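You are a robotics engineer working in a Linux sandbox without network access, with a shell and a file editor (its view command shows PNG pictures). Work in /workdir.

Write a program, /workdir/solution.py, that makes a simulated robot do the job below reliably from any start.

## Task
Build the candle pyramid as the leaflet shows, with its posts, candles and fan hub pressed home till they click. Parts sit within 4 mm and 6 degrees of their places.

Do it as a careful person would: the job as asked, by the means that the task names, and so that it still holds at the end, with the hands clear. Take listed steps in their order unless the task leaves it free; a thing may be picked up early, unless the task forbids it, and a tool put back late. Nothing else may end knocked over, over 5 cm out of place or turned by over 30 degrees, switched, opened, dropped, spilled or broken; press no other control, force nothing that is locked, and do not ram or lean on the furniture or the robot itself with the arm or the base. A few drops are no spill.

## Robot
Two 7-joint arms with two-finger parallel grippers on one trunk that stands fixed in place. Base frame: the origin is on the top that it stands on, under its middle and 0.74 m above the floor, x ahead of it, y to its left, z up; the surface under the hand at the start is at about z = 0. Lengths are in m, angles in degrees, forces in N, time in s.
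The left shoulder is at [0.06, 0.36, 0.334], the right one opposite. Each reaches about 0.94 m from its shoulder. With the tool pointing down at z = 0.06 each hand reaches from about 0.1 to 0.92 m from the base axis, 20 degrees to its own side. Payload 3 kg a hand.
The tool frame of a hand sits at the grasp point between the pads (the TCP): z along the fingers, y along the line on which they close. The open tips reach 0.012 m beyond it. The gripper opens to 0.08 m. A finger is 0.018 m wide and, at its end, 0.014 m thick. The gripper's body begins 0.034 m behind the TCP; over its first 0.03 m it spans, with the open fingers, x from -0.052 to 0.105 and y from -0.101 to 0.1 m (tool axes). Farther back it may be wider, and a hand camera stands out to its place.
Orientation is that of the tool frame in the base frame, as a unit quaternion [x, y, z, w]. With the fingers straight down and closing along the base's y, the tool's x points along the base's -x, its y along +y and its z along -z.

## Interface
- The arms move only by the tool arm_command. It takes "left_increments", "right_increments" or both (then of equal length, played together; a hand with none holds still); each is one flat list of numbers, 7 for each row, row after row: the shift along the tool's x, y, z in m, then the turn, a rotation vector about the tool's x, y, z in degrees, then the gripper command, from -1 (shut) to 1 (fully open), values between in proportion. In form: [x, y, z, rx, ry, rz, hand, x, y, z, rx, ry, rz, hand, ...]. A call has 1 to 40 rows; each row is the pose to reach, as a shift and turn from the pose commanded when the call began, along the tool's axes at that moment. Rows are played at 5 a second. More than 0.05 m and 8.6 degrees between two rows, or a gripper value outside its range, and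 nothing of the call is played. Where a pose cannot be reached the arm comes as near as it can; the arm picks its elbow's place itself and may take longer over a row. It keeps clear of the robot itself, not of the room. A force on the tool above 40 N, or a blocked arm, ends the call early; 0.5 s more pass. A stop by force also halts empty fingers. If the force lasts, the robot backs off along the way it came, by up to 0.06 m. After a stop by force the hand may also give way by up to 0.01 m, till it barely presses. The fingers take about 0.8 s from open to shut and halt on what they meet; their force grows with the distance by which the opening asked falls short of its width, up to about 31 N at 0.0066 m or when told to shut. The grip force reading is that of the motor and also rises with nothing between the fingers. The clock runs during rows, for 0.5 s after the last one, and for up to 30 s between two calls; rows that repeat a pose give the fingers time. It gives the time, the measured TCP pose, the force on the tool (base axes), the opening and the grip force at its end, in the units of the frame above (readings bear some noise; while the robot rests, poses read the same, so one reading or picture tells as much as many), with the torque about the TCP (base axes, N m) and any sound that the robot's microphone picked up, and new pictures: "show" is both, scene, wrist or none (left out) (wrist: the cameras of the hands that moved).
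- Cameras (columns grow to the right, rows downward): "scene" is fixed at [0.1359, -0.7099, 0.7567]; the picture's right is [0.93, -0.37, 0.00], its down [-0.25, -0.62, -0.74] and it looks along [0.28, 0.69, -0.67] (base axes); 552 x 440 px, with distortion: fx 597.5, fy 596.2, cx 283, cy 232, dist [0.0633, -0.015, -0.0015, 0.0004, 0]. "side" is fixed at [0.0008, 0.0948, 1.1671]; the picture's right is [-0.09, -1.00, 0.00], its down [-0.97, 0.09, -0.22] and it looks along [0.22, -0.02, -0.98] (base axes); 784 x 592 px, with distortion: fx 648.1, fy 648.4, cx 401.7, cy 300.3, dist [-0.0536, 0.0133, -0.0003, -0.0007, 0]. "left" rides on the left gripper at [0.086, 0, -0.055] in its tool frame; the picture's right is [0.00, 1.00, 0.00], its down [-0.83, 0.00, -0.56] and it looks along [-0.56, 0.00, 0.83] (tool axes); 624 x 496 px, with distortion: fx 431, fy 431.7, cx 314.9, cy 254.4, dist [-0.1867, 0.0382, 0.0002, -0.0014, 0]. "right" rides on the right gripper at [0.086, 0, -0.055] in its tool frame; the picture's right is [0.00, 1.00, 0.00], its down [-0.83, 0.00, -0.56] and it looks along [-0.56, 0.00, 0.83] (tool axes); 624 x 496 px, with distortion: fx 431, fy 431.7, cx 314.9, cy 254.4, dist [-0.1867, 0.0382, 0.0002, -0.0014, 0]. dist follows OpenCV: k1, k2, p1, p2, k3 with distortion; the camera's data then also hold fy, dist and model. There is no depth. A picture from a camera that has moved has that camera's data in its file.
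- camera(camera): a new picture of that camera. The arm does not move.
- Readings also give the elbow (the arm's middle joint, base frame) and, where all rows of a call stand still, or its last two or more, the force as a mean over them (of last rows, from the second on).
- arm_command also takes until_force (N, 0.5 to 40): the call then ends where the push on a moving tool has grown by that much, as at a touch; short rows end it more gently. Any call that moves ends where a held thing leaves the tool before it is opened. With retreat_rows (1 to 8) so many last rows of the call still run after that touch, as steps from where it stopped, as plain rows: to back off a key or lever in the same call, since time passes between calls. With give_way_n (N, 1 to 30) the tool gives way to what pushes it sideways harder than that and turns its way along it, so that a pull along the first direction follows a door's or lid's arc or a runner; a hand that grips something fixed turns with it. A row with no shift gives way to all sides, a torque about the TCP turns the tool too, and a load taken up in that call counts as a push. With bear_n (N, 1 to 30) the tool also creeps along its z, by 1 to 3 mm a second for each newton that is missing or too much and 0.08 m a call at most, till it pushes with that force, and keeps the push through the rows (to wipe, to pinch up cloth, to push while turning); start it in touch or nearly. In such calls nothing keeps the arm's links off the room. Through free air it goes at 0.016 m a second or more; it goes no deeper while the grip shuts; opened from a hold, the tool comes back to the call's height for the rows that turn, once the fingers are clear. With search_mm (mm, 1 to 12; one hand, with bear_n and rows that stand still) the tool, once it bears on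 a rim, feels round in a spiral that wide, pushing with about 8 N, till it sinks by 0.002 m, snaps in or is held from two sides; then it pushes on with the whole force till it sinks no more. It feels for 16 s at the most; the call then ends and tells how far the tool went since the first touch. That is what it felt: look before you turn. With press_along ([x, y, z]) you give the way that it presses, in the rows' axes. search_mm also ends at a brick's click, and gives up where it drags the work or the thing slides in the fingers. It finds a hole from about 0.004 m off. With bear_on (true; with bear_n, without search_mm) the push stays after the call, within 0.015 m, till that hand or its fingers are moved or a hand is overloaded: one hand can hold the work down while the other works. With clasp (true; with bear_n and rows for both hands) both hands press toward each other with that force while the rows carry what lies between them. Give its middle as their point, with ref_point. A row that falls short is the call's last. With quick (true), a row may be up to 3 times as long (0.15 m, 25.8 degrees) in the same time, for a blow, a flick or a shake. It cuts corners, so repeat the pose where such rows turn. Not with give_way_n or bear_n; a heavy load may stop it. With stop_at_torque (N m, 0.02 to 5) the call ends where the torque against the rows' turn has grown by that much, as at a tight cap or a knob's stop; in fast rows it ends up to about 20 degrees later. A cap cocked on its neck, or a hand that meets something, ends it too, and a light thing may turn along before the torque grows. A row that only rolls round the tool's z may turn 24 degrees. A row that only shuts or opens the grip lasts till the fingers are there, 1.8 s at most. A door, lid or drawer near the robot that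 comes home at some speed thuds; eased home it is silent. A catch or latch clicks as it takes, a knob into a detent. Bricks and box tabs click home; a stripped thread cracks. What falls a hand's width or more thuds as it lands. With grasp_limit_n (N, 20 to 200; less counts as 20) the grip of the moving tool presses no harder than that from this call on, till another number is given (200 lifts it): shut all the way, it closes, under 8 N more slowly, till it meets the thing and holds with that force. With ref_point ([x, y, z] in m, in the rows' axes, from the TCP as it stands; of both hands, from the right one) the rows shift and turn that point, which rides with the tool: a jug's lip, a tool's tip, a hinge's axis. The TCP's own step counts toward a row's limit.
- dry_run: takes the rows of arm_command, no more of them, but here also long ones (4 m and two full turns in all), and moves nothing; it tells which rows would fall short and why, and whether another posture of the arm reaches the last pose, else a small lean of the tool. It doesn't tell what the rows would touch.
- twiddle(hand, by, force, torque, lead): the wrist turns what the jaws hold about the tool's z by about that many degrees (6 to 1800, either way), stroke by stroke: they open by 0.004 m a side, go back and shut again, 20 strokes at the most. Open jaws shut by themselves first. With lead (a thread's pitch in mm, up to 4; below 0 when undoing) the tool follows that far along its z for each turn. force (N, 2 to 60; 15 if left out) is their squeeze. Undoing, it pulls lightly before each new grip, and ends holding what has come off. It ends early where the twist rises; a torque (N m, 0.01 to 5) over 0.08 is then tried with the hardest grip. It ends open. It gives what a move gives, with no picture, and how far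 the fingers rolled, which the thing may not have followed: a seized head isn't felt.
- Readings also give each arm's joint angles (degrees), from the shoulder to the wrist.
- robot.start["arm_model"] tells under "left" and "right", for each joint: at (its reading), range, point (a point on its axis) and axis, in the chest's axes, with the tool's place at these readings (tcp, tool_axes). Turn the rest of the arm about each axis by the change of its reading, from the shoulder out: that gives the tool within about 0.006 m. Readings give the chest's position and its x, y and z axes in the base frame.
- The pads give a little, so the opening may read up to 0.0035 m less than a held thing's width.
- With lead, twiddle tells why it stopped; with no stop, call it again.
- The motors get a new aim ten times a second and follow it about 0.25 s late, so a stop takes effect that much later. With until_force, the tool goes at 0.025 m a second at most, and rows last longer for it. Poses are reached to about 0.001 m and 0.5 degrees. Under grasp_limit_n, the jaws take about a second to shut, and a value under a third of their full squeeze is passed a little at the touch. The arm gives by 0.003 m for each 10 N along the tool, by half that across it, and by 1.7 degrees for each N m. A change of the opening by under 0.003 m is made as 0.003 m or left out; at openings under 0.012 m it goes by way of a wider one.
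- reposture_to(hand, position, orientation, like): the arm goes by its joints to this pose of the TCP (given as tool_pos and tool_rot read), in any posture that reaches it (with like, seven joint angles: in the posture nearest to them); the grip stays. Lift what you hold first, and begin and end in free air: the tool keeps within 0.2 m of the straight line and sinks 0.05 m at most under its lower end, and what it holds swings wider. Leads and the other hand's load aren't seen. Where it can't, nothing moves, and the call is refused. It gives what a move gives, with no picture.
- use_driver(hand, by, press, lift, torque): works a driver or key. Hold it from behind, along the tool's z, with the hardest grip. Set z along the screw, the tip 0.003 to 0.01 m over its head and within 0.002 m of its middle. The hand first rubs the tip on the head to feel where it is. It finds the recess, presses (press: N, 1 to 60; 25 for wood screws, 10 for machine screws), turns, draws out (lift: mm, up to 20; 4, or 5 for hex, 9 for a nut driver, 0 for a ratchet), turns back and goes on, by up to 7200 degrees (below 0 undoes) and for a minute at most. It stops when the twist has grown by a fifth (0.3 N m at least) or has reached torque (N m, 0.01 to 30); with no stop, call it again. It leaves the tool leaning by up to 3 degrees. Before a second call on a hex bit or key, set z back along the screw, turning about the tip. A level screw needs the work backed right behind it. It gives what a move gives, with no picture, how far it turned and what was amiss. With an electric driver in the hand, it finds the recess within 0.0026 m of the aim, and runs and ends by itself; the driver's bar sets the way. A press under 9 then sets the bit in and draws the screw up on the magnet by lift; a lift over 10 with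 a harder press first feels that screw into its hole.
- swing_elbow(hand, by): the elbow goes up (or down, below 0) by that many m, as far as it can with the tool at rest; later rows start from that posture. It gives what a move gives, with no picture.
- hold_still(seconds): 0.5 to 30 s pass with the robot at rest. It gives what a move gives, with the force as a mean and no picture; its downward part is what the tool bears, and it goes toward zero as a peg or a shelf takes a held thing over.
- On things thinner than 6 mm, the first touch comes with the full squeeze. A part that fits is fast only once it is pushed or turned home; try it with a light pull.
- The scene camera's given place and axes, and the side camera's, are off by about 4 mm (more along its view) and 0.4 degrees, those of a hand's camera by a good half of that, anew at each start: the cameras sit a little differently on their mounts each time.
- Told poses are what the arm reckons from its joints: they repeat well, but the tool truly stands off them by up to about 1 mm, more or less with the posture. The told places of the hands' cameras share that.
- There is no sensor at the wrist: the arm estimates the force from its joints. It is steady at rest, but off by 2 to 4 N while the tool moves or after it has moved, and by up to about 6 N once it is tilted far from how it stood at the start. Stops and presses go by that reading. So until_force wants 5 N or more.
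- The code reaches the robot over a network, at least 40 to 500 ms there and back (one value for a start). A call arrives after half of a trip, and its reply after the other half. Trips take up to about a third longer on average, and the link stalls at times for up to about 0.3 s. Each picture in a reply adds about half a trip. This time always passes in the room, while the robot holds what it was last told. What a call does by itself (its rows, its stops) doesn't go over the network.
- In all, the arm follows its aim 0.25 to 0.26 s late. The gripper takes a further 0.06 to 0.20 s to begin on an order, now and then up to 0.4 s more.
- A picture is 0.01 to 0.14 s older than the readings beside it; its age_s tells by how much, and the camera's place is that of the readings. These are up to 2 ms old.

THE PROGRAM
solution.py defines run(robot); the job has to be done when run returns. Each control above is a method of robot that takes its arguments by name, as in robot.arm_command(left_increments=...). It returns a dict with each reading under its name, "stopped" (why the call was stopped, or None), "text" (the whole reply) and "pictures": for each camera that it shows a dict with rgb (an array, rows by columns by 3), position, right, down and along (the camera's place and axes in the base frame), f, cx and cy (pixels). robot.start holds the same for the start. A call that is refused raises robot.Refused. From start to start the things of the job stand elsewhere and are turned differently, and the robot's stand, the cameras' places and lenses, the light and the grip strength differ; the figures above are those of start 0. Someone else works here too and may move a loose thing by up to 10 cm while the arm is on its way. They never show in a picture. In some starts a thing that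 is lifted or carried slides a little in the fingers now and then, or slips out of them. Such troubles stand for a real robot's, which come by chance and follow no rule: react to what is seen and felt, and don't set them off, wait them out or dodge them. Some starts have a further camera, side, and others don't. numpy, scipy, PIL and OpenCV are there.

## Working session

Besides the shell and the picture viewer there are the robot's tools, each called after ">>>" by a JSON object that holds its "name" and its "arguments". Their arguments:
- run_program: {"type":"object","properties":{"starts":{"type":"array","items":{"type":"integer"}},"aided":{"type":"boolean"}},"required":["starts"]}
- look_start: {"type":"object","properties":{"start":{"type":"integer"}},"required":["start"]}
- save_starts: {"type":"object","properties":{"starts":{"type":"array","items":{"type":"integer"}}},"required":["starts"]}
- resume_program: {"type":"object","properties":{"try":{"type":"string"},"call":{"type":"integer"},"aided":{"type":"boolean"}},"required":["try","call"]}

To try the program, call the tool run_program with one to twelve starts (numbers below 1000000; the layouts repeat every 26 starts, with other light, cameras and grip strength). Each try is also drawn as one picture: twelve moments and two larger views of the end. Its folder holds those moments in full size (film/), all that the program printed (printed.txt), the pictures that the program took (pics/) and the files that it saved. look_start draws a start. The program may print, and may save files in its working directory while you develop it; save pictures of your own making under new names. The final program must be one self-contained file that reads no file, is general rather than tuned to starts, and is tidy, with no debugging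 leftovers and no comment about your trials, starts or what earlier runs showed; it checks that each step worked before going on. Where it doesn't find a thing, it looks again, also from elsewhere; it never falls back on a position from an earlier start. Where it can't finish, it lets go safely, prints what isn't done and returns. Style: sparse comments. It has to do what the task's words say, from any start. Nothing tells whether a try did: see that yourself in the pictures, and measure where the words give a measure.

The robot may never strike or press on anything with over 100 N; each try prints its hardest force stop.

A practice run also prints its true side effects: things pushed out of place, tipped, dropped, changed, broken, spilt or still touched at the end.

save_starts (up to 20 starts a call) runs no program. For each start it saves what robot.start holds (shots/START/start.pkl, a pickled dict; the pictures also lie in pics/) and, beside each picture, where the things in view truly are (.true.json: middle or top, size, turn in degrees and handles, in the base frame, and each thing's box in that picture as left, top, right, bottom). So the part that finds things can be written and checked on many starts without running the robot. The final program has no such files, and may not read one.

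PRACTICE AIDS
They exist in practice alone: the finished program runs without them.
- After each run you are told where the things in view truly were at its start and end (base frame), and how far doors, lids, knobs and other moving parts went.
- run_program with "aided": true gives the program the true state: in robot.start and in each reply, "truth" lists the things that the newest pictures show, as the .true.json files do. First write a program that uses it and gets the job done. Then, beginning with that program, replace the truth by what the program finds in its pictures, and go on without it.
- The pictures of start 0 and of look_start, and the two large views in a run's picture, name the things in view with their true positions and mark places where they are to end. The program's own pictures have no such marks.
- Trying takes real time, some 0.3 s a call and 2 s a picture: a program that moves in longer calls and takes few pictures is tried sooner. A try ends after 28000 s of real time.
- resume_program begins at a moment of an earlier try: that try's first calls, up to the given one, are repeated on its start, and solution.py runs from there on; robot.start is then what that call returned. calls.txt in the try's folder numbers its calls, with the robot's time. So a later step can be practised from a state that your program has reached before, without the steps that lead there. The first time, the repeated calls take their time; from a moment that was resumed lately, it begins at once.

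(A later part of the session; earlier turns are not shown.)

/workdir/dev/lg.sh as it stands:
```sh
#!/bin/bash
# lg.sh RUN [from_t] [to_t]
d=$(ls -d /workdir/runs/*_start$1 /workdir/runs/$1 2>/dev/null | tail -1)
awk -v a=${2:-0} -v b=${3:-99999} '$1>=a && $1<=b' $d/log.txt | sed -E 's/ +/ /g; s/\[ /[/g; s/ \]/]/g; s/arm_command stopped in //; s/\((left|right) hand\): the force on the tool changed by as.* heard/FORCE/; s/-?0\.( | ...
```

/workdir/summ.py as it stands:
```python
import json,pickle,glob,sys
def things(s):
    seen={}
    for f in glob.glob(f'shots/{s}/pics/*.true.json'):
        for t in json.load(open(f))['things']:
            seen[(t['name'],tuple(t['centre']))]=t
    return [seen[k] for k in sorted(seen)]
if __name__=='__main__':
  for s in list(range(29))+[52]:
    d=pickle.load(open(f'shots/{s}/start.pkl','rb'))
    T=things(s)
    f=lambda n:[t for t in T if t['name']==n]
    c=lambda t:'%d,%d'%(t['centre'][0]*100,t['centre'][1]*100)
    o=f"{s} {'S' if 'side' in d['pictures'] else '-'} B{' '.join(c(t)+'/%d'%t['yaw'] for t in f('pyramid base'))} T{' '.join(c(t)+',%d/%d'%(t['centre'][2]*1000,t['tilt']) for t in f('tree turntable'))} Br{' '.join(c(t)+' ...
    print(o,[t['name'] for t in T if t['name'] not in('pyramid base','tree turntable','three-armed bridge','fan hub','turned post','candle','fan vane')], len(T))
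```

```bash
cd /workdir; cat src/j_see.py
```

```text
# ---------------------------------------------------------------- keeping track of things

def refit(room, thing, shots, spread, starts=None, reaches=(24, 8), least=0.3, alone=False):
    """Fits a thing, with all that is plugged into it, from each of the starts; keeps the best pose if it is good."""
    shape, blockers = room.compound(thing), room.blockers(thing)
    if alone:
        shape, blockers = thing.shape, [(other.shape, other.pose) for other in room.things if other is not thing]
    fits = [fit(shape, start, shots, spread, shift(*start[:3, 3]) if thing.seat else None, reaches, blockers)
            for start in ([thing.pose] if starts is None else starts)]
    best = max(fits, key=lambda found: found.quality + 30 * min(apply(found.pose, shape.corners)[:, 2].min() + 2 * MM, 0))
    if best.quality > least:
        room.move(thing, best.pose)
    return best.quality > least


def views_of(room, point, distance, thing, count=2, **options):
    shots = []
    for arm in sorted(nearest_arms(room, point), key=lambda arm: bool(arm.load)):
        if len(shots) < count:
            arm.other.park()
        while len(shots) < count and (shot := arm.look_at(point, distance, unlike=shots, thing=thing, **options)):
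            shots.append(shot)
    return shots


def inspect(room, thing):
    """Takes a close look at a thing; tells whether it is where it was thought to be."""
    standing = thing.kind in ("post", "candle") and abs(thing.pose[2, 2]) > 0.8
    shots = views_of(room, thing.middle, 0.12 + 1.7 * room.compound(thing).radius, thing,
                     slants=(35, 50) if standing else (0, 20, 35))
    if standing and thing.seat and thing.seat.kind == "rack":
        return refit(room, thing, shots, leeway(1.5, 0.7, 3, 1), leanings(righted(thing.pose, UP * 0.006)), least=0.27)
    starts = [thing.pose @ twin for twin in (np.eye(4), *TWINS.get(thing.kind, ()))]
    return refit(room, thing, shots, leeway(4, 3, 5, 4), starts, least=0.33 if thing.kind == "post" else 0.38)


def check_there(room, thing, shot):
    """Makes sure that a part still is where the hand is about to take it, and measures it once more."""
    if thing.seat and not refit(room, thing.seat, [shot], leeway(2.5, 0.7, 0.15, 1), least=0.25):
        raise thing.seat.missed()
    aloft = any(arm.load for arm in room.arms)
    spread = leeway(0.7, 0.2, 1, 1) if thing.seat else leeway(1.5, 1.5, 1, 1) if aloft else leeway(2, 0.7, 0.5, 1.5)
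    if not refit(room, thing, [shot], spread, least=0.26 if thing.kind == "post" else 0.35):
        raise thing.missed()


def strays(room, kind, shots, spot):
    """Poses in which the pictures show a part that has come to rest on or against other things."""
    shape, known = SHAPES[kind], room.blockers(None)
    fits = [fit(shape, pose, shots, leeway(3, 3, 7, 7), None, (14, 6), known)
            for pose in stray_guesses(shape, shots, known, spot)[:30]]
    fits = sorted((found for found in fits if found.quality > 0.38), key=lambda found: -found.evidence)
    return [(found.pose, None) for found in fits[:1]]


def find_again(room, thing):
    """Looks for a lost thing where it was, then round that spot, then over the whole table."""
    if thing.middle[2] > 0 and inspect(room, thing):
        return note_found(thing)
    spot, shots = thing.middle * (1, 1, 0), []
    table = [np.array([x, y * side, 0]) for targets in SURVEYS for side in (1, -1) for x, y in targets]
    for target in [spot, *sorted(table, key=lambda point: norm(point - spot))]:
        views = views_of(room, target, 0.42, thing, 2 if shots else 4)
        shots = shots[-4:] + views
        known, room.things = room.things, [other for other in room.things if not other.rides_on(thing)]
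        found = list(sightings(room, thing.kind, shots, Chart(shots, room.blockers(None), 4 * MM)))[:2] if views else []
        found += strays(room, thing.kind, views, target) if thing.kind in PARTS and len(views) > 1 else []
        room.things = known
        for pose, thing.seat in found:
            room.move(thing, pose)
            if inspect(room, thing):
                return note_found(thing)
    thing.searches += 1
    raise Setback(f"the {thing.kind} is nowhere to be seen")


def note_found(thing):
    thing.lost, thing.searches, thing.done = False, 0, thing.done and seated(thing)
    if not seated(thing, 0.008, 22):
        thing.seat = None


def seated(thing, distance=0.003, tilt=6):
    """Whether a part stands in one of its seat's holes."""
    if not thing.seat:
        return False
    slots = PARTS[thing.kind].slots if thing.seat.kind == PARTS[thing.kind].seat else STORES[thing.kind][1]
    local = inv(thing.seat.pose) @ thing.pose
    return tilt_of(local) < tilt and min(apart(local, slot)[0] for slot in slots) < distance


def check_hold(arm, shot):
    """Measures how the load sits in the fingers."""
    thing, before = arm.load, arm.hold
    pads, blockers = shot.tool @ shift(z=3 * MM), arm.room.blockers(thing)
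    spread = np.r_[0.8 * MM, 0.5 * MM, 2 * MM, np.radians([1.5, 4, 1])]

    def fit_from(pose, looser=1):
        return fit(thing.shape, pose, [shot], spread * (looser, 1, 1, 1, 1, 1), pads, (24, 8), blockers)

    best = fit_from(shot.tool @ arm.anchor)
    slid = [fit_from(pads @ shift(z=slide) @ turn("y", pitch) @ inv(pads) @ shot.tool @ before, 2.5)
            for slide in (-0.005, 0, 0.005, 0.01) for pitch in (-22, -11, 0, 11, 22)]
    slid = fit_from(max(slid, key=lambda found: found.evidence).pose, 2.5)
    if slid.quality > 1.12 * best.quality and slid.evidence > best.evidence + 7:
        best, arm.anchor = slid, inv(shot.tool) @ slid.pose
    arm.hold_seen = best.quality > 0.28
    if arm.hold_seen:
        arm.hold, thing.pose = inv(shot.tool) @ best.pose, best.pose


def has_slid(arm, hold):
    return np.greater(apart(inv(hold), inv(arm.hold)), (0.004, 5)).any()


def extent_in(shot, room, thing):
    """How much of a thing's outline a picture can show."""
    others = [(other.shape, other.pose) for other in room.things if other is not thing]
    return outline(thing.shape, thing.pose, shot, others)[3].sum()


def glance(arm, thing):
    shot = arm.look_at(thing.middle, 0.14 + 1.7 * thing.shape.radius, thing=thing)
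    return [shot] if shot else []


def levelled(pose, height):
    return shift(z=height - pose[2, 3]) @ righted(pose)


def check_seat(room, seat, shots):
    """Measures where a seat stands; for the hub, which spins freely, also how it is turned."""
    stand = next(thing for thing in room.things if thing.seat is None and seat.rides_on(thing))
    if seat.kind == "hub":
        spun = [levelled(seat.pose, HUB_HEIGHT) @ turn("z", yaw) for yaw in range(0, 360, 12)]
        found = any(refit(room, seat, shots, leeway(1.5, 0.7, 0.3, 4), starts, least=0.27) for starts in (spun[:1], spun))
        refit(room, seat, shots, leeway(1.5, 0.7, 0.3, 3), [levelled(seat.pose, HUB_HEIGHT)], (8,), 0.35, alone=True)
    else:
        found = refit(room, stand, shots, leeway(2.5, 0.7, 0.1, 1.5), [levelled(stand.pose, 0)])
    if not found:
        raise stand.missed()


def check_fitted(room, thing, shots):
    """Makes sure that a part is seen standing in its place."""
    check_seat(room, thing.seat, shots)
    nominal = thing.pose
    if not refit(room, thing, shots, leeway(0.5, 1, 1, 2), least=0.25) or not seated(thing):
        raise thing.missed("is not in its place")
    if thing.kind == "turntable":  # it leans in its bearing until the bridge sets it upright
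        thing.pose = nominal


def review(room):
    """Looks at the finished fan, whose vanes only rest in their holes."""
    hub = room.the("hub")
    shots = views_of(room, hub.middle, 0.3, hub)
    for vane in room.all("vane"):
        check_fitted(room, vane, shots)
```

```bash
cd /workdir; cat src/f_room.py; grep -n "def refit" -A22 src/h_survey.py src/c_vision.py; ls dev
```

```text
# ---------------------------------------------------------------- what is where

TALLEST = 0.28  # the height that the arms keep over whatever has not been seen or made out


@dataclass(eq=False)
class Thing:
    kind: str
    pose: np.ndarray
    seat: "Thing" = None
    done: bool = False
    lost: bool = False
    searches: int = 0  # how often in a row it has been looked for in vain
    tried: list = field(default_factory=list)  # tool poses in which it has been taken or put

    @property
    def shape(self):
        return SHAPES[self.kind]

    @property
    def skin(self):
        return apply(self.pose, self.shape.skin)

    @property
    def middle(self):
        return apply(self.pose, self.shape.middle)

    def rides_on(self, other):
        return self is other or self.seat is not None and self.seat.rides_on(other)

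    def missed(self, how="is not where it was"):
        self.lost = True
        return Setback(f"the {self.kind} {how}")


def box_gaps(points, opening, radii=0.0):
    """The distance from each of the hand's boxes to the nearest of some points given in the tool's frame."""
    boxes, (x, y, z) = hand_boxes(opening).T[..., None] * MM, points.T
    dx, dy, dz = (np.maximum(low - v, v - high) for low, high, v in zip(boxes[::2], boxes[1::2], (x, np.abs(y), z)))
    outside = np.sqrt(np.maximum(dx, 0) ** 2 + np.maximum(dy, 0) ** 2 + np.maximum(dz, 0) ** 2)
    return (outside + np.minimum(np.maximum(np.maximum(dx, dy), dz), 0) - radii).min(1, initial=0.025)


class Obstacles:
    """Everything that one arm has to keep clear of, as points and balls."""

    def __init__(self, arm, without=(), other_joints=None):
        room, other, self.chain = arm.room, arm.other, arm.chain
        joints = other.joints if other_joints is None else other_joints
        self.floor, self.other = room.floor, other.body(joints)
        points = [thing.skin for thing in room.things if thing not in (*without, arm.load)]
        points = np.vstack([*points, room.fence, apply(other.chain.tool(joints), other.fingers.skin)])
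        self.tree = cKDTree(points)
        self.near = lru_cache(None)(lambda x, y: points[norm(points[:, :2] - (x / 10, y / 10)) < 0.28].T.copy())
        self.balls = np.r_[self.other, arm.body(arm.joints)[self.chain.links == 0]]
        self.columns = np.r_[arm.chain.column, other.chain.column]

    def hand_gaps(self, pose, opening):
        """The room left round the fingers and round the rest of the hand."""
        heights = hand_boxes(opening).reshape(-1, 3, 2) * MM * np.c_[[pose[2, 0], -abs(pose[2, 1]), pose[2, 2]]]
        gaps = pose[2, 3] + heights.min(2).sum(1) - self.floor
        if gaps.min() > -0.003:
            x, y, z = local = pose[:3, :3].T @ (self.near(*(pose[:2, 3] * 10).round()) - pose[:3, 3:])
            points = local[:, (np.abs(x - 0.03) < 0.11) & (np.abs(y) < 0.126) & (np.abs(z + 0.074) < 0.111)].T
            gaps = np.min([gaps, box_gaps(points, opening),
                           box_gaps(apply(inv(pose), self.balls[:, :3]), opening, self.balls[:, 3])], axis=0)
        guarded = norm(apply(pose, GUARDED[:, :3])[:, None] - self.columns) - GUARDED[:, 3:]
        return gaps[:2].min(), min(gaps[2:].min(), guarded.min())

    def load_gap(self, shape, pose):
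        points = apply(pose, shape.skin[::3])
        return min(self.tree.query(points, distance_upper_bound=0.035)[0].min(), points[:, 2].min() - self.floor)

    def link_gaps(self, joints):
        """The room left round the arm's links, for any number of postures."""
        balls, radii, links = self.chain.balls(joints), self.chain.radii, self.chain.links
        outer, inner = balls[:, links >= 3], balls[:, None, links <= 1]
        things = np.minimum(self.tree.query(outer, distance_upper_bound=0.11)[0], outer[..., 2] - self.floor)
        robot = np.minimum((norm(outer[:, :, None] - self.other[:, :3]) - self.other[:, 3]).min(-1),
                           (norm(outer[:, :, None] - inner) - radii[links <= 1]).min(-1)) - BERTH
        return (np.where(links[links >= 3] == 7, robot, np.minimum(robot, things)) - radii[links >= 3]).min(-1)


class Room:
    def __init__(self, robot):
        self.robot, self.reply = robot, robot.start
        self.things, self.floor, self.fence, self.bare = [Thing("mast", np.eye(4))], TALLEST, *np.zeros((2, 0, 3))
        self.arms = [Arm(self, hand) for hand in HANDS]

    def all(self, *kinds):
        return [thing for thing in self.things if thing.kind in kinds]

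    def the(self, kind):
        return next(iter(self.all(kind)), None)

    def move(self, thing, pose):
        """Notes a new pose of a thing and of all that is plugged into it."""
        for child in self.things:
            if child.seat is thing:
                self.move(child, pose @ inv(thing.pose) @ child.pose)
        thing.pose = pose

    def family(self, thing):
        """A thing and all that is plugged into it, except for what spins freely."""
        children = [child for child in self.things if thing and child.seat is thing and child.kind != "turntable"]
        return [thing] + [member for child in children for member in self.family(child)]

    def blockers(self, thing):
        family = self.family(thing)
        return [(other.shape, other.pose) for other in self.things if other not in family]

    def compound(self, thing):
        """The shape of a thing's family, in the thing's frame."""
        family, shape = self.family(thing), Shape()
        if len(family) == 1:
            return thing.shape
        for member in family:
            shape.join(member.shape, inv(thing.pose) @ member.pose)
        return shape
around.sh
ba.py
drop.py
e1.py
e2.py
e3.py
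e4.py
e5.py
e6.py
e7.py
e8.py
e9.py
ed.py
hooks.py
lg.sh
lint.py
mem.sh
mkres.py
mont.py
offs.py
optpost.py
optshape.py
prof.py
rect.py
res.py
rooms
sol.py
solution_035.py
src_022
src_025
src_027
src_028
src_029
src_034
st.py
t1.py
t12.py
t12b.py
t2.py
t21.py
t_all.py
t_base.py
t_dry.py
t_dry2.py
t_foot.py
t_foot2.py
t_foot3.py
t_hold.py
t_plan.py
t_ref.py
t_relay.py
t_seat.py
t_self.py
t_self2.py
t_survey.py
t_sv.py
t_vs.py
t_why.py
t_x2.py
t_x3.py
t_yaw.py
tmp_a.py
top.py
tri.py
vballs.py
vchart.py
vf.py
vi.py
viz.py
x0.py
x1.py
x2.py
x4.py
x5.py
x6.py
x7.py
xlib.py
```

```bash
cd /workdir; cat dev/vf.py; cat dev/t_seat.py | head -40; bash dev/lg.sh 036_start241 1255 1430 | head -70; grep -h "<genexpr> hub" runs/0{27,28,29,36}_*/log.txt | awk '{print $7}' | sort | uniq -c | tr '\n' ' '
```

```text
# vf.py RUN item...   item = fit index | sN (whole shot)
import sys; sys.path.insert(0,'/workdir/dev')
from viz import *
ims=[]; run=rundir(sys.argv[1]); S=400
for a in sys.argv[2:]:
    if a[0]=='r': run=rundir(a[1:]); continue
    if a[0]=='s':
        im=cv2.resize(shot_of(run,int(a[1:])).rgb[::-1,::-1,::-1],(S,S*496//624),interpolation=cv2.INTER_AREA); ims.append(label(cv2.copyMakeBorder(im,0,S-len(im),0,0,0),a)); continue
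    f=fit_of(run,int(a))
    for s in f['shots'][-2:]: ims.append(label(overlay(s,[(f['shape'],f['out'])],S,pad=25,blockers=f['blockers']),f"f{a} s{s.n} q{f['q']:.2f}"))
sheet(ims,4 if len(ims)>6 or len(ims)==4 else 3)
import sys; sys.path.insert(0,'/workdir/dev')
from viz import *
for run in sys.argv[1:]:
    F=ld(run,'fits'); out=[]
    for i,f in enumerate(F[:400]):
        if f['who']=='check_seat' and F[i-1]['who']!='check_fitted' and (i+1==len(F) or F[i+1]['who']!='check_fitted') and f['shots'][0]<200:
            g=fit_of(run,i); s=g['shots'][0]
            w=outline(SHAPES[f['kind']],g['pose'],s,g['blockers'])[3].sum()
            out.append('%s%d:%d/%.2f'%(f['kind'][0],i,w,f['q']))
    print(run,' '.join(out))
1255.7 c481 snap 128 l res [-1.4 0.8 -0.8 -0.4 -0.3 -0.3] q [55 -6 -4 140 24 45 -97]
1255.7 c481 f195 hold vane [128] q0.64 d [0.2 0 0 0.1 -0.1 0] -> pad [0.3 0.1 4.8] pitch 17.2 roll 0.5 w 11.4
1255.7 c481 f196 <genexpr> hub [128] q0.04 REJECTED d [1.2 0.7 -1.5 -0.1 -0.2 4.5] -> [350.2 -7.3 188.9] [53.4 0.1 0]
1255.7 c481 f197 <genexpr> hub [128] q0.06 REJECTED d [0.6 2.6 -0.8 0 -0.3 -58.1] -> [348.3 -6.5 189.6] [-9.1 -0.1 0]
1255.7 c481 f198 check_seat hub [128] q0.03 REJECTED d [-0.8 0.8 -0.7 -0.1 -0.2 -0.1] -> [348.7 -8.7 189.7] [48.9 0 0]
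1255.7 c481 SETBACK the base is not where it was
1263.4 c482 find_again FIND base [349.4 -9.3 0.8] [34.5 0 0.1]
1273.9 c487 snap 129 r res [0 -1.4 -0.1 -0.1 -0.1 0] q [38 -13 11 142 -4 58 -39]
1279.0 c490 snap 130 r res [-0.7 -0.5 0.2 0.3 0.1 -0.2] q [47 38 9 76 -2 109 31]
1279.0 c490 f199 inspect base [129, 130] q0.15 REJECTED d [-20.1 -9.9 -0.7 -6.9 9.2 -1.9] -> [338.5 -28.8 0.2] [32.1 9. -7.]
1284.8 c492 snap 131 r res [-0.5 -0.8 -0.1 -0.1 0.2 0] q [27 15 6 101 10 98 -19]
1288.4 c494 snap 132 r res [-1.1 0.3 0.1 -0.1 0.3 -0.1] q [41 11 20 104 0 90 51]
1291.8 c496 snap 133 r res [-0.7 1.1 -1. 0.3 0.1 0.1] q [37 48 -2 56 27 113 92]
1296.6 c498 snap 134 r res [-0.8 -1.1 -0.1 0.1 0 0.1] q [30 -16 -12 142 22 74 -30]
1301.0 c500 snap 135 r res [-1. -0.3 -0.6 0 0.2 0.3] q [37 4 2 122 18 78 31]
1305.9 c503 snap 136 r res [-0.6 -0.4 -0.7 0.1 0 0.2] q [6 28 14 103 22 97 -9]
1305.9 c503 f200 inspect base [135, 136] q0.55 d [0.3 0.2 0.1 0 0.3 -120] -> [337.8 -26.1 -0.1] [-98.7 0 -0.2]
1305.9 c503 put PUT vane cost 1.0 [341. -50 207.3] [-84.2 0.3 -0.1]
1317.6 c507 snap 137 l res [0 -0.2 0.1 0.1 -0.1 -0.1] q [24 -13 30 140 25 39 -48]
1317.6 c507 f201 hold vane [137] q0.60 d [-1. 0 0.2 -0.1 -0.1 -0.2] -> pad [0.8 0.1 4.5] pitch 17.2 roll 0.5 w 11.4
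1317.6 c507 f202 <genexpr> hub [137] q0.36 d [0.4 -1.4 0.4 0.4 0.1 -3.9] -> [337.3 -27.6 189.9] [-88.2 0.4 0.2]
1317.6 c507 f203 check_seat hub [137] q0.69 d [-0.2 -0.2 0.4 -0.3 -0.4 0.1] -> [337. -27.4 190.3] [-88.1 0 -0.1]
1324.1 c510 snap 138 l res [-0.1 -0.2 -0.3 0.1 -0.3 -0.1] q [25 -7 31 144 26 30 -54]
1324.1 c510 f204 hold vane [138] q0.58 d [0.6 -0.2 1.1 0.1 0.2 0.2] -> pad [0.2 0.1 4.1] pitch 17.5 roll 0.5 w 11.4
1324.1 c510 f205 <genexpr> hub [138] q0.29 d [0.1 0.2 0.3 0 0 -0.3] -> [337.2 -27.5 190.6] [-88.4 0.1 0]
1324.1 c510 f206 check_seat hub [138] q0.68 d [-0.1 0 0.1 -0.1 0 0.3] -> [337.2 -27.5 190.7] [-88.1 0.1 -0.2]
1329.2 c511 off [0.1 0.6 1.3 0.1 -0.2 0.3] F [1. -0.2 7.9] w 11.4
1333.7 c514 snap 139 l res [0 -0.6 -0.6 -0.2 -0.2 -0.2] q [25 -14 29 142 27 39 -54]
1333.7 c514 f207 <genexpr> hub [139] q0.33 d [0.9 -0.6 -0.4 -0.2 0.6 -0.5] -> [336.6 -28.3 190.4] [-88.6 0.7 -0.4]
1333.7 c514 f208 check_seat hub [139] q0.64 d [0.1 0.2 0.4 0.4 -0.6 0.6] -> [336.8 -28.5 190.8] [-88. 0.1 0]
1333.7 c514 f209 check_fitted vane [139] q0.55 d [0.5 -0.1 -0.1 0.6 3.3 -0.6] -> [337.6 -52. 208.6] [-88.6 3.4 0.6]
1340.8 c517 snap 140 l res [0.1 -0.1 0.7 0 0.1 0.1] q [-4 5 -10 146 -7 58 -9]
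1344.1 c519 snap 141 l res [-0.4 0.1 0.6 -0.1 0 0] q [-17 21 7 128 -10 76 51]
1344.1 c519 f210 inspect vane [140, 141] q0.66 d [0.6 -0.8 -2.2 -11.4 -0.3 0.4] -> [389. 467. 11.9] [-179.5 10.8 -29.3]
1344.1 c519 take TAKE vane left cost 2.2 grasp [7.2 -2.1 16.7] [0 0 -162.4] open 28 to hub
1354.4 c524 snap 142 l res [0.6 -0.3 -0.2 0.3 -0.2 -0.1] q [43 13 -35 158 115 -6 -104]
1354.4 c524 f211 check_there vane [142] q0.74 d [-0.2 0.7 -0.8 0.1 -0.4 -0.2] -> [389.5 466.7 10.9] [-179.5 10.4 -29.2]
1363.3 c529 snap 143 l res [0.3 0.2 0.3 0.3 0.3 0] q [36 15 -30 157 106 -5 -97]
1363.3 c529 f212 hold vane [143] q0.71 d [0.8 1.1 -2.1 1. -1.6 -1.4] -> pad [0.3 -0.1 4.9] pitch 1.5 roll -0.8 w 11.2
1363.3 c529 put PUT vane cost 0.7 [336. -5.5 208.8] [92. -0.1 0]
1372.7 c533 snap 144 l res [0.3 -0.4 -0.4 0 -0.2 -0.1] q [32 -16 20 141 7 53 -39]
1372.7 c533 f213 hold vane [144] q0.59 d [0 0.3 -0.1 -0.1 0.3 0.1] -> pad [0.2 -0.1 5.] pitch 1.4 roll -0.7 w 11.2
1376.8 c535 snap 145 l res [-0.4 -0.9 -0.5 0 -0.1 -0.1] q [34 -16 22 137 -13 42 -58]
1376.8 c535 f214 <genexpr> hub [145] q0.55 d [-0.3 -0.1 -1. 0.6 0.2 -0.4] -> [336.7 -28.2 189.7] [-88.4 0.3 0.6]
1376.8 c535 f215 check_seat hub [145] q0.66 d [-0.1 -0.1 0.4 -0.6 -0.2 0.2] -> [336.6 -28.1 190.1] [-88.2 0.1 0]
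1383.9 c539 snap 146 l res [-0.3 -0.7 -0.2 0.1 -0.2 0.2] q [28 -11 25 144 7 44 -40]
1383.9 c539 f216 hold vane [146] q0.56 d [-0.1 -0.1 0.5 0.2 0.3 0] -> pad [0.2 -0.1 4.8] pitch 1.2 roll -0.9 w 11.2
1383.9 c539 f217 <genexpr> hub [146] q0.35 d [0.7 0.5 -1. 0.1 0.2 0.1] -> [337.1 -28.8 189.1] [-88. 0.4 0.1]
1383.9 c539 f218 check_seat hub [146] q0.58 d [-0.4 0.1 1.1 -0.2 -0.2 -0.4] -> [337.1 -28.5 190.3] [-88.4 0.1 -0.1]
1389.5 c540 off [-0.1 0 1. -0.1 0.3 0.2] F [-0.2 0.4 8.9] w 11.2
1394.2 c543 snap 147 l res [-0.3 -1.3 -0.2 0.1 -0.3 -0.2] q [29 -16 23 141 8 53 -41]
1394.2 c543 f219 <genexpr> hub [147] q0.39 d [-0.6 -0.9 -1.4 0.2 -0.5 0.3] -> [336.2 -27.8 188.9] [-88.1 -0.4 0.1]
1394.2 c543 f220 check_seat hub [147] q0.62 d [-0.8 -0.1 1.3 0 0.3 -0.3] -> [336. -27. 190.2] [-88.4 -0.1 0.1]
1394.2 c543 f221 check_fitted vane [147] q0.70 d [0.1 0.2 -0.2 1. 2.4 -0.1] -> [335.1 -4. 208.] [91.5 2.5 0.9]
1404.5 c547 snap 148 r res [-0.5 -0.4 0.6 0 0 0.1] q [36 -22 12 125 5 86 1]
1407.9 c549 snap 149 r res [-0.8 0.5 -0.7 0.1 0 -0.1] q [24 19 15 84 19 114 61]
1407.9 c549 f222 <genexpr> hub [148, 149] q0.56 d [-0.8 1.9 -1. 0.1 -0.2 0.1] -> [337.9 -26.2 189.2] [-88.3 -0.3 0.2]
1407.9 c549 f223 check_seat hub [148, 149] q0.55 d [0 -0.2 0 -0.2 0.3 -0.2] -> [337.7 -26.2 189.2] [-88.5 0 0]
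1407.9 c549 f224 check_fitted vane [148, 149] q0.64 d [0.2 0 1.4 -0.4 1.5 0.2] -> [358.3 -37.2 208.5] [-28.3 4. 0.5]
1407.9 c549 f225 <genexpr> hub [148, 149] q0.56 d [0 0.2 -0.1 0.3 -0.2 0.1] -> [337.8 -26.2 189.1] [-88.3 -0.2 0.3]
1407.9 c549 f226 check_seat hub [148, 149] q0.56 d [0 -0.2 0.1 -0.3 0.2 -0.1] -> [337.7 -26.2 189.2] [-88.5 0 0]
1407.9 c549 f227 check_fitted vane [148, 149] q0.59 d [-0.1 0.1 -0.3 0.4 3. 0.5] -> [317.1 -14.9 208.3] [151.8 3.8 0.2]
1407.9 c549 f228 <genexpr> hub [148, 149] q0.59 d [0 0.1 0.2 0 -0.2 0.1] -> [337.8 -26.2 189.4] [-88.3 -0.2 0]
1407.9 c549 f229 check_seat hub [148, 149] q0.55 d [0 -0.1 -0.2 0 0.2 -0.1] -> [337.7 -26.2 189.2] [-88.5 0 0]
1407.9 c549 f230 check_fitted vane [148, 149] q0.65 d [-0.3 0.1 1.4 0 0.5 0.7] -> [338.3 -49.5 208.5] [-88.3 3.8 0.6]
1407.9 c549 f231 <genexpr> hub [148, 149] q0.61 d [-0.1 0 0 0.1 -0.1 0] -> [337.6 -26.1 189.2] [-88.5 -0.1 0.1]
1407.9 c549 f232 check_seat hub [148, 149] q0.56 d [0.1 0 0 -0.1 0.1 0] -> [337.7 -26.2 189.2] [-88.5 0 0]
1407.9 c549 f233 check_fitted vane [148, 149] q0.67 d [0.1 0.1 0.2 0.6 1.5 -0.2] -> [317.7 -38.2 207.3] [-148.3 3. 0.8]
1407.9 c549 f234 <genexpr> hub [148, 149] q0.62 d [0 0 0 0 -0.1 0] -> [337.6 -26.2 189.3] [-88.4 -0.1 0]
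1407.9 c549 f235 check_seat hub [148, 149] q0.56 d [0 0 0 0 0.1 0] -> [337.7 -26.2 189.2] [-88.5 0 0]
     12 116]       6 118]       6 122]       6 123]      12 126]      18 131]      12 135]       6 138]       6 143]       6 145]       6 147]      12 149]      12 155]       6 158]       6 163]       6 164]       6 185]       6 224]       1 q0.03       1 q0.04       2 q0.06       2 q0.08       1 q0.09       1 q0.17       3 q0.18       1 q0.20       1 q0.21       2 q0.25       1 q0.26       1 q0.27       8 q0.28      12 q0.29       9 q0.30      12 q0.31       7 q0.32      10 q0.33       9 q0.34       9 q0.35      14 q0.36      13 q0.37      13 q0.38      14 q0.39      12 q0.40      18 q0.41      24 q0.42      23 q0.43      27 q0.44      27 q0.45      17 q0.46      13 q0.47      22 q0.48      18 q0.49      24 q0.50      16 q0.51      16 q0.52      15 q0.53      11 q0.54      13 q0.55      12 q0.56       8 q0.57       8 q0.58      11 q0.59      11 q0.60       3 q0.61       7 q0.62      12 q0.63      14 q0.64      11 q0.65       7 q0.66       5 q0.67       4 q0.68       6 q0.69       3 q0.70       5 q0.71      10 q0.72       1 q0.73       2 q0.74       5 q0.75       7 q0.76       2 q0.77       5 q0.78       2 q0.79       2 q0.80       6 q0.81       2 q0.82       2 q0.83       1 q0.85 
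```

```bash
cd /workdir; grep -n "def sheet" -A8 dev/viz.py; python dev/vf.py 036_start241 186 189 192 193 205 s127; ls -t /tmp/*.png dev/*.png *.png 2>/dev/null | head -3
```

```text
15:def sheet(ims,c=4,name='m'):
16-    ims=list(ims)
17-    c=min(c,len(ims))
18-    while len(ims)%c: ims.append(ims[0]*0)
19-    cv2.imwrite(f'/workdir/v/{name}.png',np.vstack([np.hstack(ims[i:i+c]) for i in range(0,len(ims),c)]))
20-def ps(p): return f"{p[:3,3]*1000} ypr {Rotation.from_matrix(p[:3,:3]).as_euler('ZYX',degrees=True)}"
21-def tw(p): t=to_twist(p); return np.r_[t[:3]*1000,np.degrees(t[3:])]
22-def survey(run):
23-    L={h:Lens() for h in HANDS}; out=[]
```

```bash
cd /workdir; cat src/c_vision.py
```

```text
# ---------------------------------------------------------------- pictures

MOUNT = rigid(np.c_[(0, 1, 0), unit((-0.8269, 0, -0.5623)), unit((-0.5623, 0, 0.8269))], (0.0857, 0, -0.0543))


@dataclass
class Lens:
    """What is learnt about one camera: how it sits on its mount and how it renders the table's colour."""
    offset: np.ndarray = field(default_factory=lambda: np.eye(4))
    table: np.ndarray = None

    def learn_table(self, shots):
        tones = np.vstack([shot.tones[:360:4, ::4].reshape(-1, 3) for shot in shots])
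        tones = tones[tones[:, 0] > np.percentile(tones[:, 0], 30)]
        counts, a, b = np.histogram2d(*tones[:, 1:].T, 100, [(-0.3, 0.5), (-0.2, 0.6)])
        i, j = np.unravel_index(ndimage.gaussian_filter(counts, (2, 4)).argmax(), counts.shape)
        self.table = np.median(tones[norm(tones[:, 1:] - (a[i], b[j])) < 0.05], axis=0).astype(np.float32)


class Shot:
    def __init__(self, picture, lens):
        self.rgb, self.lens = picture["rgb"], lens
        axes = np.c_[picture["right"], picture["down"], picture["along"]]
        self.told = rigid(Rotation.from_matrix(axes).as_matrix(), picture["position"])
        self.tool = self.told @ inv(MOUNT)
        self.focal = np.array([picture["f"], picture.get("fy", picture["f"])])
        self.centre = np.array([picture["cx"], picture["cy"]])
        self.dist = np.array(picture.get("dist", np.zeros(5)), float)
        self.size = np.array(self.rgb.shape[1::-1])
        self.blockers, self.balls = [], np.zeros((0, 4))

    @property
    def pose(self):
        return self.told @ self.lens.offset

    @property
    def eye(self):
        return self.pose[:3, 3]

    def project(self, points):
        pose = self.pose
        local = (points - pose[:3, 3]) @ pose[:3, :3]
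        depth = np.maximum(local[..., 2], 1e-4)
        x, y = np.clip(local[..., 0] / depth, -2, 2), np.clip(local[..., 1] / depth, -2, 2)
        k1, k2, p1, p2, k3 = self.dist
        r2 = x * x + y * y
        gain = 1 + r2 * (k1 + r2 * (k2 + r2 * k3))
        return self.centre + self.focal * np.stack([x * gain + 2 * p1 * x * y + p2 * (r2 + 2 * x * x),
                                                    y * gain + p1 * (r2 + 2 * y * y) + 2 * p2 * x * y], -1)

    def frames(self, pixels, margin=3):
        return ((pixels > margin) & (pixels < self.size - 1 - margin)).all(-1)

    @property
    def tones(self):
        """Log brightness and the two log colour ratios, which shading leaves alone."""
        r, g, b = cv2.split(np.log(cv2.GaussianBlur(self.rgb.astype(np.float32), (0, 0), 0.7) + 12))
        return np.dstack([(r + 2 * g + b) / 4, r - g, g - b])

    @cached_property
    def signal(self):
        """Colour channels scaled to their grain, in which edges are looked for."""
        r, g, b = cv2.split(cv2.GaussianBlur(self.rgb.astype(np.float32), (0, 0), 0.6))
        channels = np.dstack([(r + 2 * g + b) / 4, r - g, (r + g) / 2 - b])
        grain = np.median(np.abs(channels[2:] - channels[:-2]), axis=(0, 1))
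        return channels / np.hypot(grain, (1.5, 0.7, 0.9)).astype(np.float32)

    @cached_property
    def paints(self):
        """For each pixel, how likely it shows each of the paints."""
        light, a, b = cv2.split(self.tones - self.lens.table)
        odds = np.dstack([(1 + (((a - a0) / da) ** 2 + ((b - b0) / db) ** 2) / 6) ** -4
                          for a0, b0, da, db in COLOURS.values()])
        odds[..., PAINTS.index("white")] *= light > -0.6
        odds /= odds.sum(-1, keepdims=True) + 0.02
        return np.dstack([odds, np.clip(-2 * light - 1.2, 0, 1), np.ones_like(light)]).astype(np.float16)

    def open_view(self, blockers):
        """A mask of the pixels that show neither the robot nor any of the given shapes."""
        mask = np.ones(self.rgb.shape[:2], np.float32)
        solids = [apply(pose, hull) for shape, pose in [*blockers, *self.blockers] for hull in shape.hulls]
        round_ = unit(np.random.default_rng(0).normal(size=(80, 3)))
        for points in solids + [ball[:3] + 1.1 * ball[3] * round_ for ball in self.balls]:
            points = points[unit(points - self.eye) @ self.pose[:3, 2] > 0.3]
            if len(points) > 2:
                cv2.fillConvexPoly(mask, cv2.convexHull(self.project(points).round().astype(np.int32)), 0)
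        return cv2.erode(mask, np.ones((3, 3)), borderValue=0)


def sample(image, pixels):
    image, pixels = np.asarray(image, np.float32), np.asarray(pixels, np.float32)
    return cv2.remap(image, pixels[..., 0], pixels[..., 1], cv2.INTER_LINEAR, borderMode=cv2.BORDER_REPLICATE)


def shaded(balls, eye, points):
    """Which lines of sight from the eye to the points pass through one of the balls."""
    rays, centres = points - eye, balls[:, :3] - eye
    share = np.clip(rays @ centres.T / dot(rays, rays)[:, None], 0, 1)
    return (norm(share[..., None] * rays[:, None] - centres) < balls[:, 3]).any(1)


def value_at(image, pixels, layers):
    column, row = np.moveaxis(np.clip(pixels.round().astype(int), 0, np.array(image.shape[1::-1]) - 1), -1, 0)
    return image[row, column, layers]


# ---------------------------------------------------------------- fitting shapes to edges

def outline(shape, pose, shot, blockers):
    """Points of the shape's edges that the shot should show, with their pixels, normals, weights and paints."""
    points, tangents, first, second, paints = shape.edges
    eye = apply(inv(pose), shot.eye)
    front_a, front_b = (((eye - points) * normals).sum(1) > 0 for normals in (first, second))
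    bend = (first * second).sum(1)
    rim = (front_a != front_b) & (front_a | (bend > -0.99))
    keep = np.flatnonzero(rim | (front_a & front_b & (bend < 0.3)))
    placed = apply(pose, points[keep])
    keep = keep[shot.frames(shot.project(placed)) & ~shaded(shot.balls, shot.eye, placed)]
    outward = unit(first[keep] + second[keep])
    clear = np.where(bend[keep, None] < -0.99, 2.2 * first[keep], 0.3 * outward) * MM
    seen = ~shape.hides(eye, points[keep] + clear, -0.05 * MM)
    keep, outward = keep[seen], outward[seen]
    for other, where in [*blockers, *shot.blockers]:
        seen = ~other.hides(apply(inv(where), shot.eye), apply(inv(where) @ pose, points[keep]), 0.6 * MM)
        keep, outward = keep[seen], outward[seen]
    pixels, ahead, beside = (shot.project(apply(pose, points[keep] + step))
                             for step in (0, tangents[keep], outward * 0.2 * MM))
    normals = unit(ahead - pixels)[:, ::-1] * (1, -1)
    normals *= np.where(((beside - pixels) * normals).sum(1) < 0, -1, 1)[:, None]
    weights = np.minimum(norm(ahead - pixels) / 3, 1) * np.where(rim[keep], 1, 0.4)
    return apply(pose, points[keep]), pixels, normals, weights, paints[keep]


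class Scan:
    """Edge strength along the normals of a shape's outline, and how the outline moves with the shape."""

    def __init__(self, shape, pose, shots, frame, reach, blockers=()):
        self.step = 0.5 if reach <= 8 else 1.0
        self.offsets = np.arange(-reach, reach + self.step / 2, self.step)
        parts = [self.along_normals(shot, frame, *outline(shape, pose, shot, blockers)) for shot in shots]
        self.owner = np.concatenate([np.full(len(part[0]), k) for k, part in enumerate(parts)])
        self.weights, self.slope, self.support, self.motion, self.lens_motion = map(np.concatenate, zip(*parts))

    def along_normals(self, shot, frame, points, pixels, normals, weights, paints):
        if not len(points):
            return weights, *np.zeros((2, 0, len(self.offsets))), *np.zeros((2, 0, 6))
        lines = pixels[:, None] + normals[:, None] * self.offsets[:, None]
        across, along = normals[:, None], normals[:, None, ::-1] * (1, -1)
        change = sum(sample(shot.signal, lines + k * along + across * 0.75)
                     - sample(shot.signal, lines + k * along - across * 0.75) for k in (-1.5, 0, 1.5)) / 3
        drift = sample(shot.signal, lines + along * 1.5) - sample(shot.signal, lines - along * 1.5)
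        slope = norm(change)
        support = slope ** 2 / (slope ** 2 + 2 * norm(drift) ** 2 + 16)
        support *= (slope / (ndimage.maximum_filter1d(slope, int(4 / self.step) + 1) + 1e-6)) ** 2
        support *= 0.3 + 0.7 * value_at(shot.paints, lines - across * 2, paints[:, None])
        gradient = np.stack([((shot.project(points + 1e-4 * axis) - pixels) * normals).sum(1) / 1e-4
                             for axis in np.eye(3)], 1)
        own, lens = (np.c_[gradient @ f[:3, :3], np.cross(points - f[:3, 3], gradient) @ f[:3, :3]]
                     for f in (frame, shot.pose))
        return weights, slope, support, own, -lens

    def search(self, start, spread):
        """The best twist within the spread, by sampling ever more narrowly round the best samples."""
        rng = np.random.default_rng(0)
        rows = rng.permutation(len(self.weights))[:350]
        motion, weights = self.motion[rows] * spread / self.step, self.weights[rows] / self.weights[rows].sum()
        samples = rng.normal(size=(1500, 6)) * rng.uniform(0.2, 1.3, (1500, 1))
        for blur in np.geomspace(len(self.offsets) / 14, 1.0, 6):
            support = np.pad(ndimage.gaussian_filter1d(self.support[rows], blur), ((0, 0), (1, 1)))
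            columns = np.clip((samples @ motion.T + support.shape[1] / 2).astype(int), 0, support.shape[1] - 1)
            score = support[np.arange(len(rows)), columns] @ weights
            score *= np.exp(-0.006 * ((samples + start / spread) ** 2).sum(1))
            best = samples[np.argsort(-score)[:40]]
            a, b, c = rng.integers(0, 40, (3, 700))
            samples = np.r_[best, best[a // 2] + rng.uniform(0.1, 0.8, (700, 1)) * (best[b] - best[c])]
        return best[0] * spread

    def matches(self, expected, width):
        """For each normal, the offset of the likeliest edge near the expected one, and its support."""
        left, middle, right = self.slope[:, :-2], self.slope[:, 1:-1], self.slope[:, 2:]
        peak = (middle > left) & (middle >= right)
        offsets = self.offsets[1:-1] + peak * self.step * (left - right) / (2 * (left - 2 * middle + right) - 1e-9)
        score = peak * self.support[:, 1:-1] * np.exp(-0.5 * ((offsets - expected[:, None]) / width) ** 2)
        pick = np.arange(len(score)), score.argmax(1)
        return offsets[pick], score[pick]

    def solve(self, motion, start, spread, widths):
        twist = np.zeros(len(spread))
        for width in widths:
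            offsets, support = self.matches(motion @ twist, width)
            weighted = motion.T * (self.weights * support * 0.5)
            twist = np.linalg.solve(weighted @ motion + np.diag(spread ** -2.0),
                                    weighted @ offsets - start / spread ** 2)
        return twist


@dataclass
class Fit:
    pose: np.ndarray
    quality: float = 0.0
    per_shot: tuple = (0.0,)
    evidence: float = 0.0  # grows with the length of the outline that is found


def leeway(xy, z, tilt, yaw):
    """Standard deviations, given in millimetres and degrees, as a twist."""
    return np.r_[np.array([xy, xy, z]) * MM, np.radians([tilt, tilt, yaw])]


def fit(shape, pose, shots, spread, frame=None, reaches=(24, 8), blockers=()):
    """Refines a pose, known to the spread in the frame's axes, until the shape's edges lie on the pictures'."""
    if frame is None:
        frame = shift(*apply(pose, shape.middle))
    twist, moved = np.zeros(6), pose
    if not shots:
        return Fit(pose)
    for reach in (*reaches, 4, 3):
        scan = Scan(shape, moved, shots, frame @ shift(*twist[:3]), reach, blockers)
        if scan.weights.sum() < 8:
            return Fit(pose, 0.0, (0.0,) * len(shots))
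        if reach > 4:
            step = scan.search(twist, spread * min(1, reach / reaches[0]))
        else:
            step = scan.solve(scan.motion, twist, spread, (2, 1.5, 1, 1) if reach == 4 else (1, 0.8, 0.8))
        twist = twist + step
        moved = frame @ from_twist(twist) @ inv(frame) @ pose
    support = scan.matches(scan.motion @ step, 1.2)[1] * scan.weights
    per_shot = [support[scan.owner == k].sum() / max(scan.weights[scan.owner == k].sum(), 8) for k in range(len(shots))]
    return Fit(moved, support.sum() / scan.weights.sum(), tuple(per_shot), support.sum() - 0.25 * scan.weights.sum())


def calibrate(lens, base, shots, blockers=()):
    """Finds the camera's true seat on its mount from several views of the base; returns the base's fit."""
    shape = SHAPES["base"]
    seen = [fit(shape, base, [shot], leeway(5, 4, 0.5, 2), blockers=blockers) for shot in shots]
    good = [(shot, inv(shot.pose) @ found.pose) for shot, found in zip(shots, seen) if found.quality > 0.35]
    if len(good) < 3:
        return Fit(base)
    spread = np.r_[leeway(20, 0.4, 0.03, 10), leeway(3, 3, 0.3, 0.3)]
    shots, before, rows, gaps = [shot for shot, _ in good], lens.offset, [], []
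    for shot, relative in good:
        turned = shot.pose[:3, :3]
        rows.append(np.c_[np.eye(3), -turned] / MM)
        gaps.append(((shot.pose @ relative)[:3, 3] - base[:3, 3]) / MM)
    rough = np.linalg.lstsq(np.vstack([*rows, np.diag(1 / spread[[0, 1, 2, 6, 7, 8]])]),
                            np.r_[np.concatenate(gaps), np.zeros(6)], rcond=None)[0]
    lens.offset = before @ shift(*rough[3:])
    pose = rigid(righted(good[0][0].pose @ good[0][1])[:3, :3], base[:3, 3] + rough[:3])
    for reach, widths in ((8, (4, 3, 2)), (4, (2, 1.5, 1)), (3, (1, 0.8, 0.8))):
        frame = shift(*pose[:3, 3])
        scan = Scan(shape, pose, shots, frame, reach, blockers)
        start = np.r_[0, 0, pose[2, 3], np.cross(UP, pose[:3, 2]), to_twist(lens.offset)]
        step = scan.solve(np.c_[scan.motion, scan.lens_motion], start, spread, widths)
        pose, lens.offset = frame @ from_twist(step[:6]) @ inv(frame) @ pose, lens.offset @ from_twist(step[6:])
    return fit(shape, pose, shots, leeway(1, 0.1, 0.01, 1), reaches=(), blockers=blockers)
```

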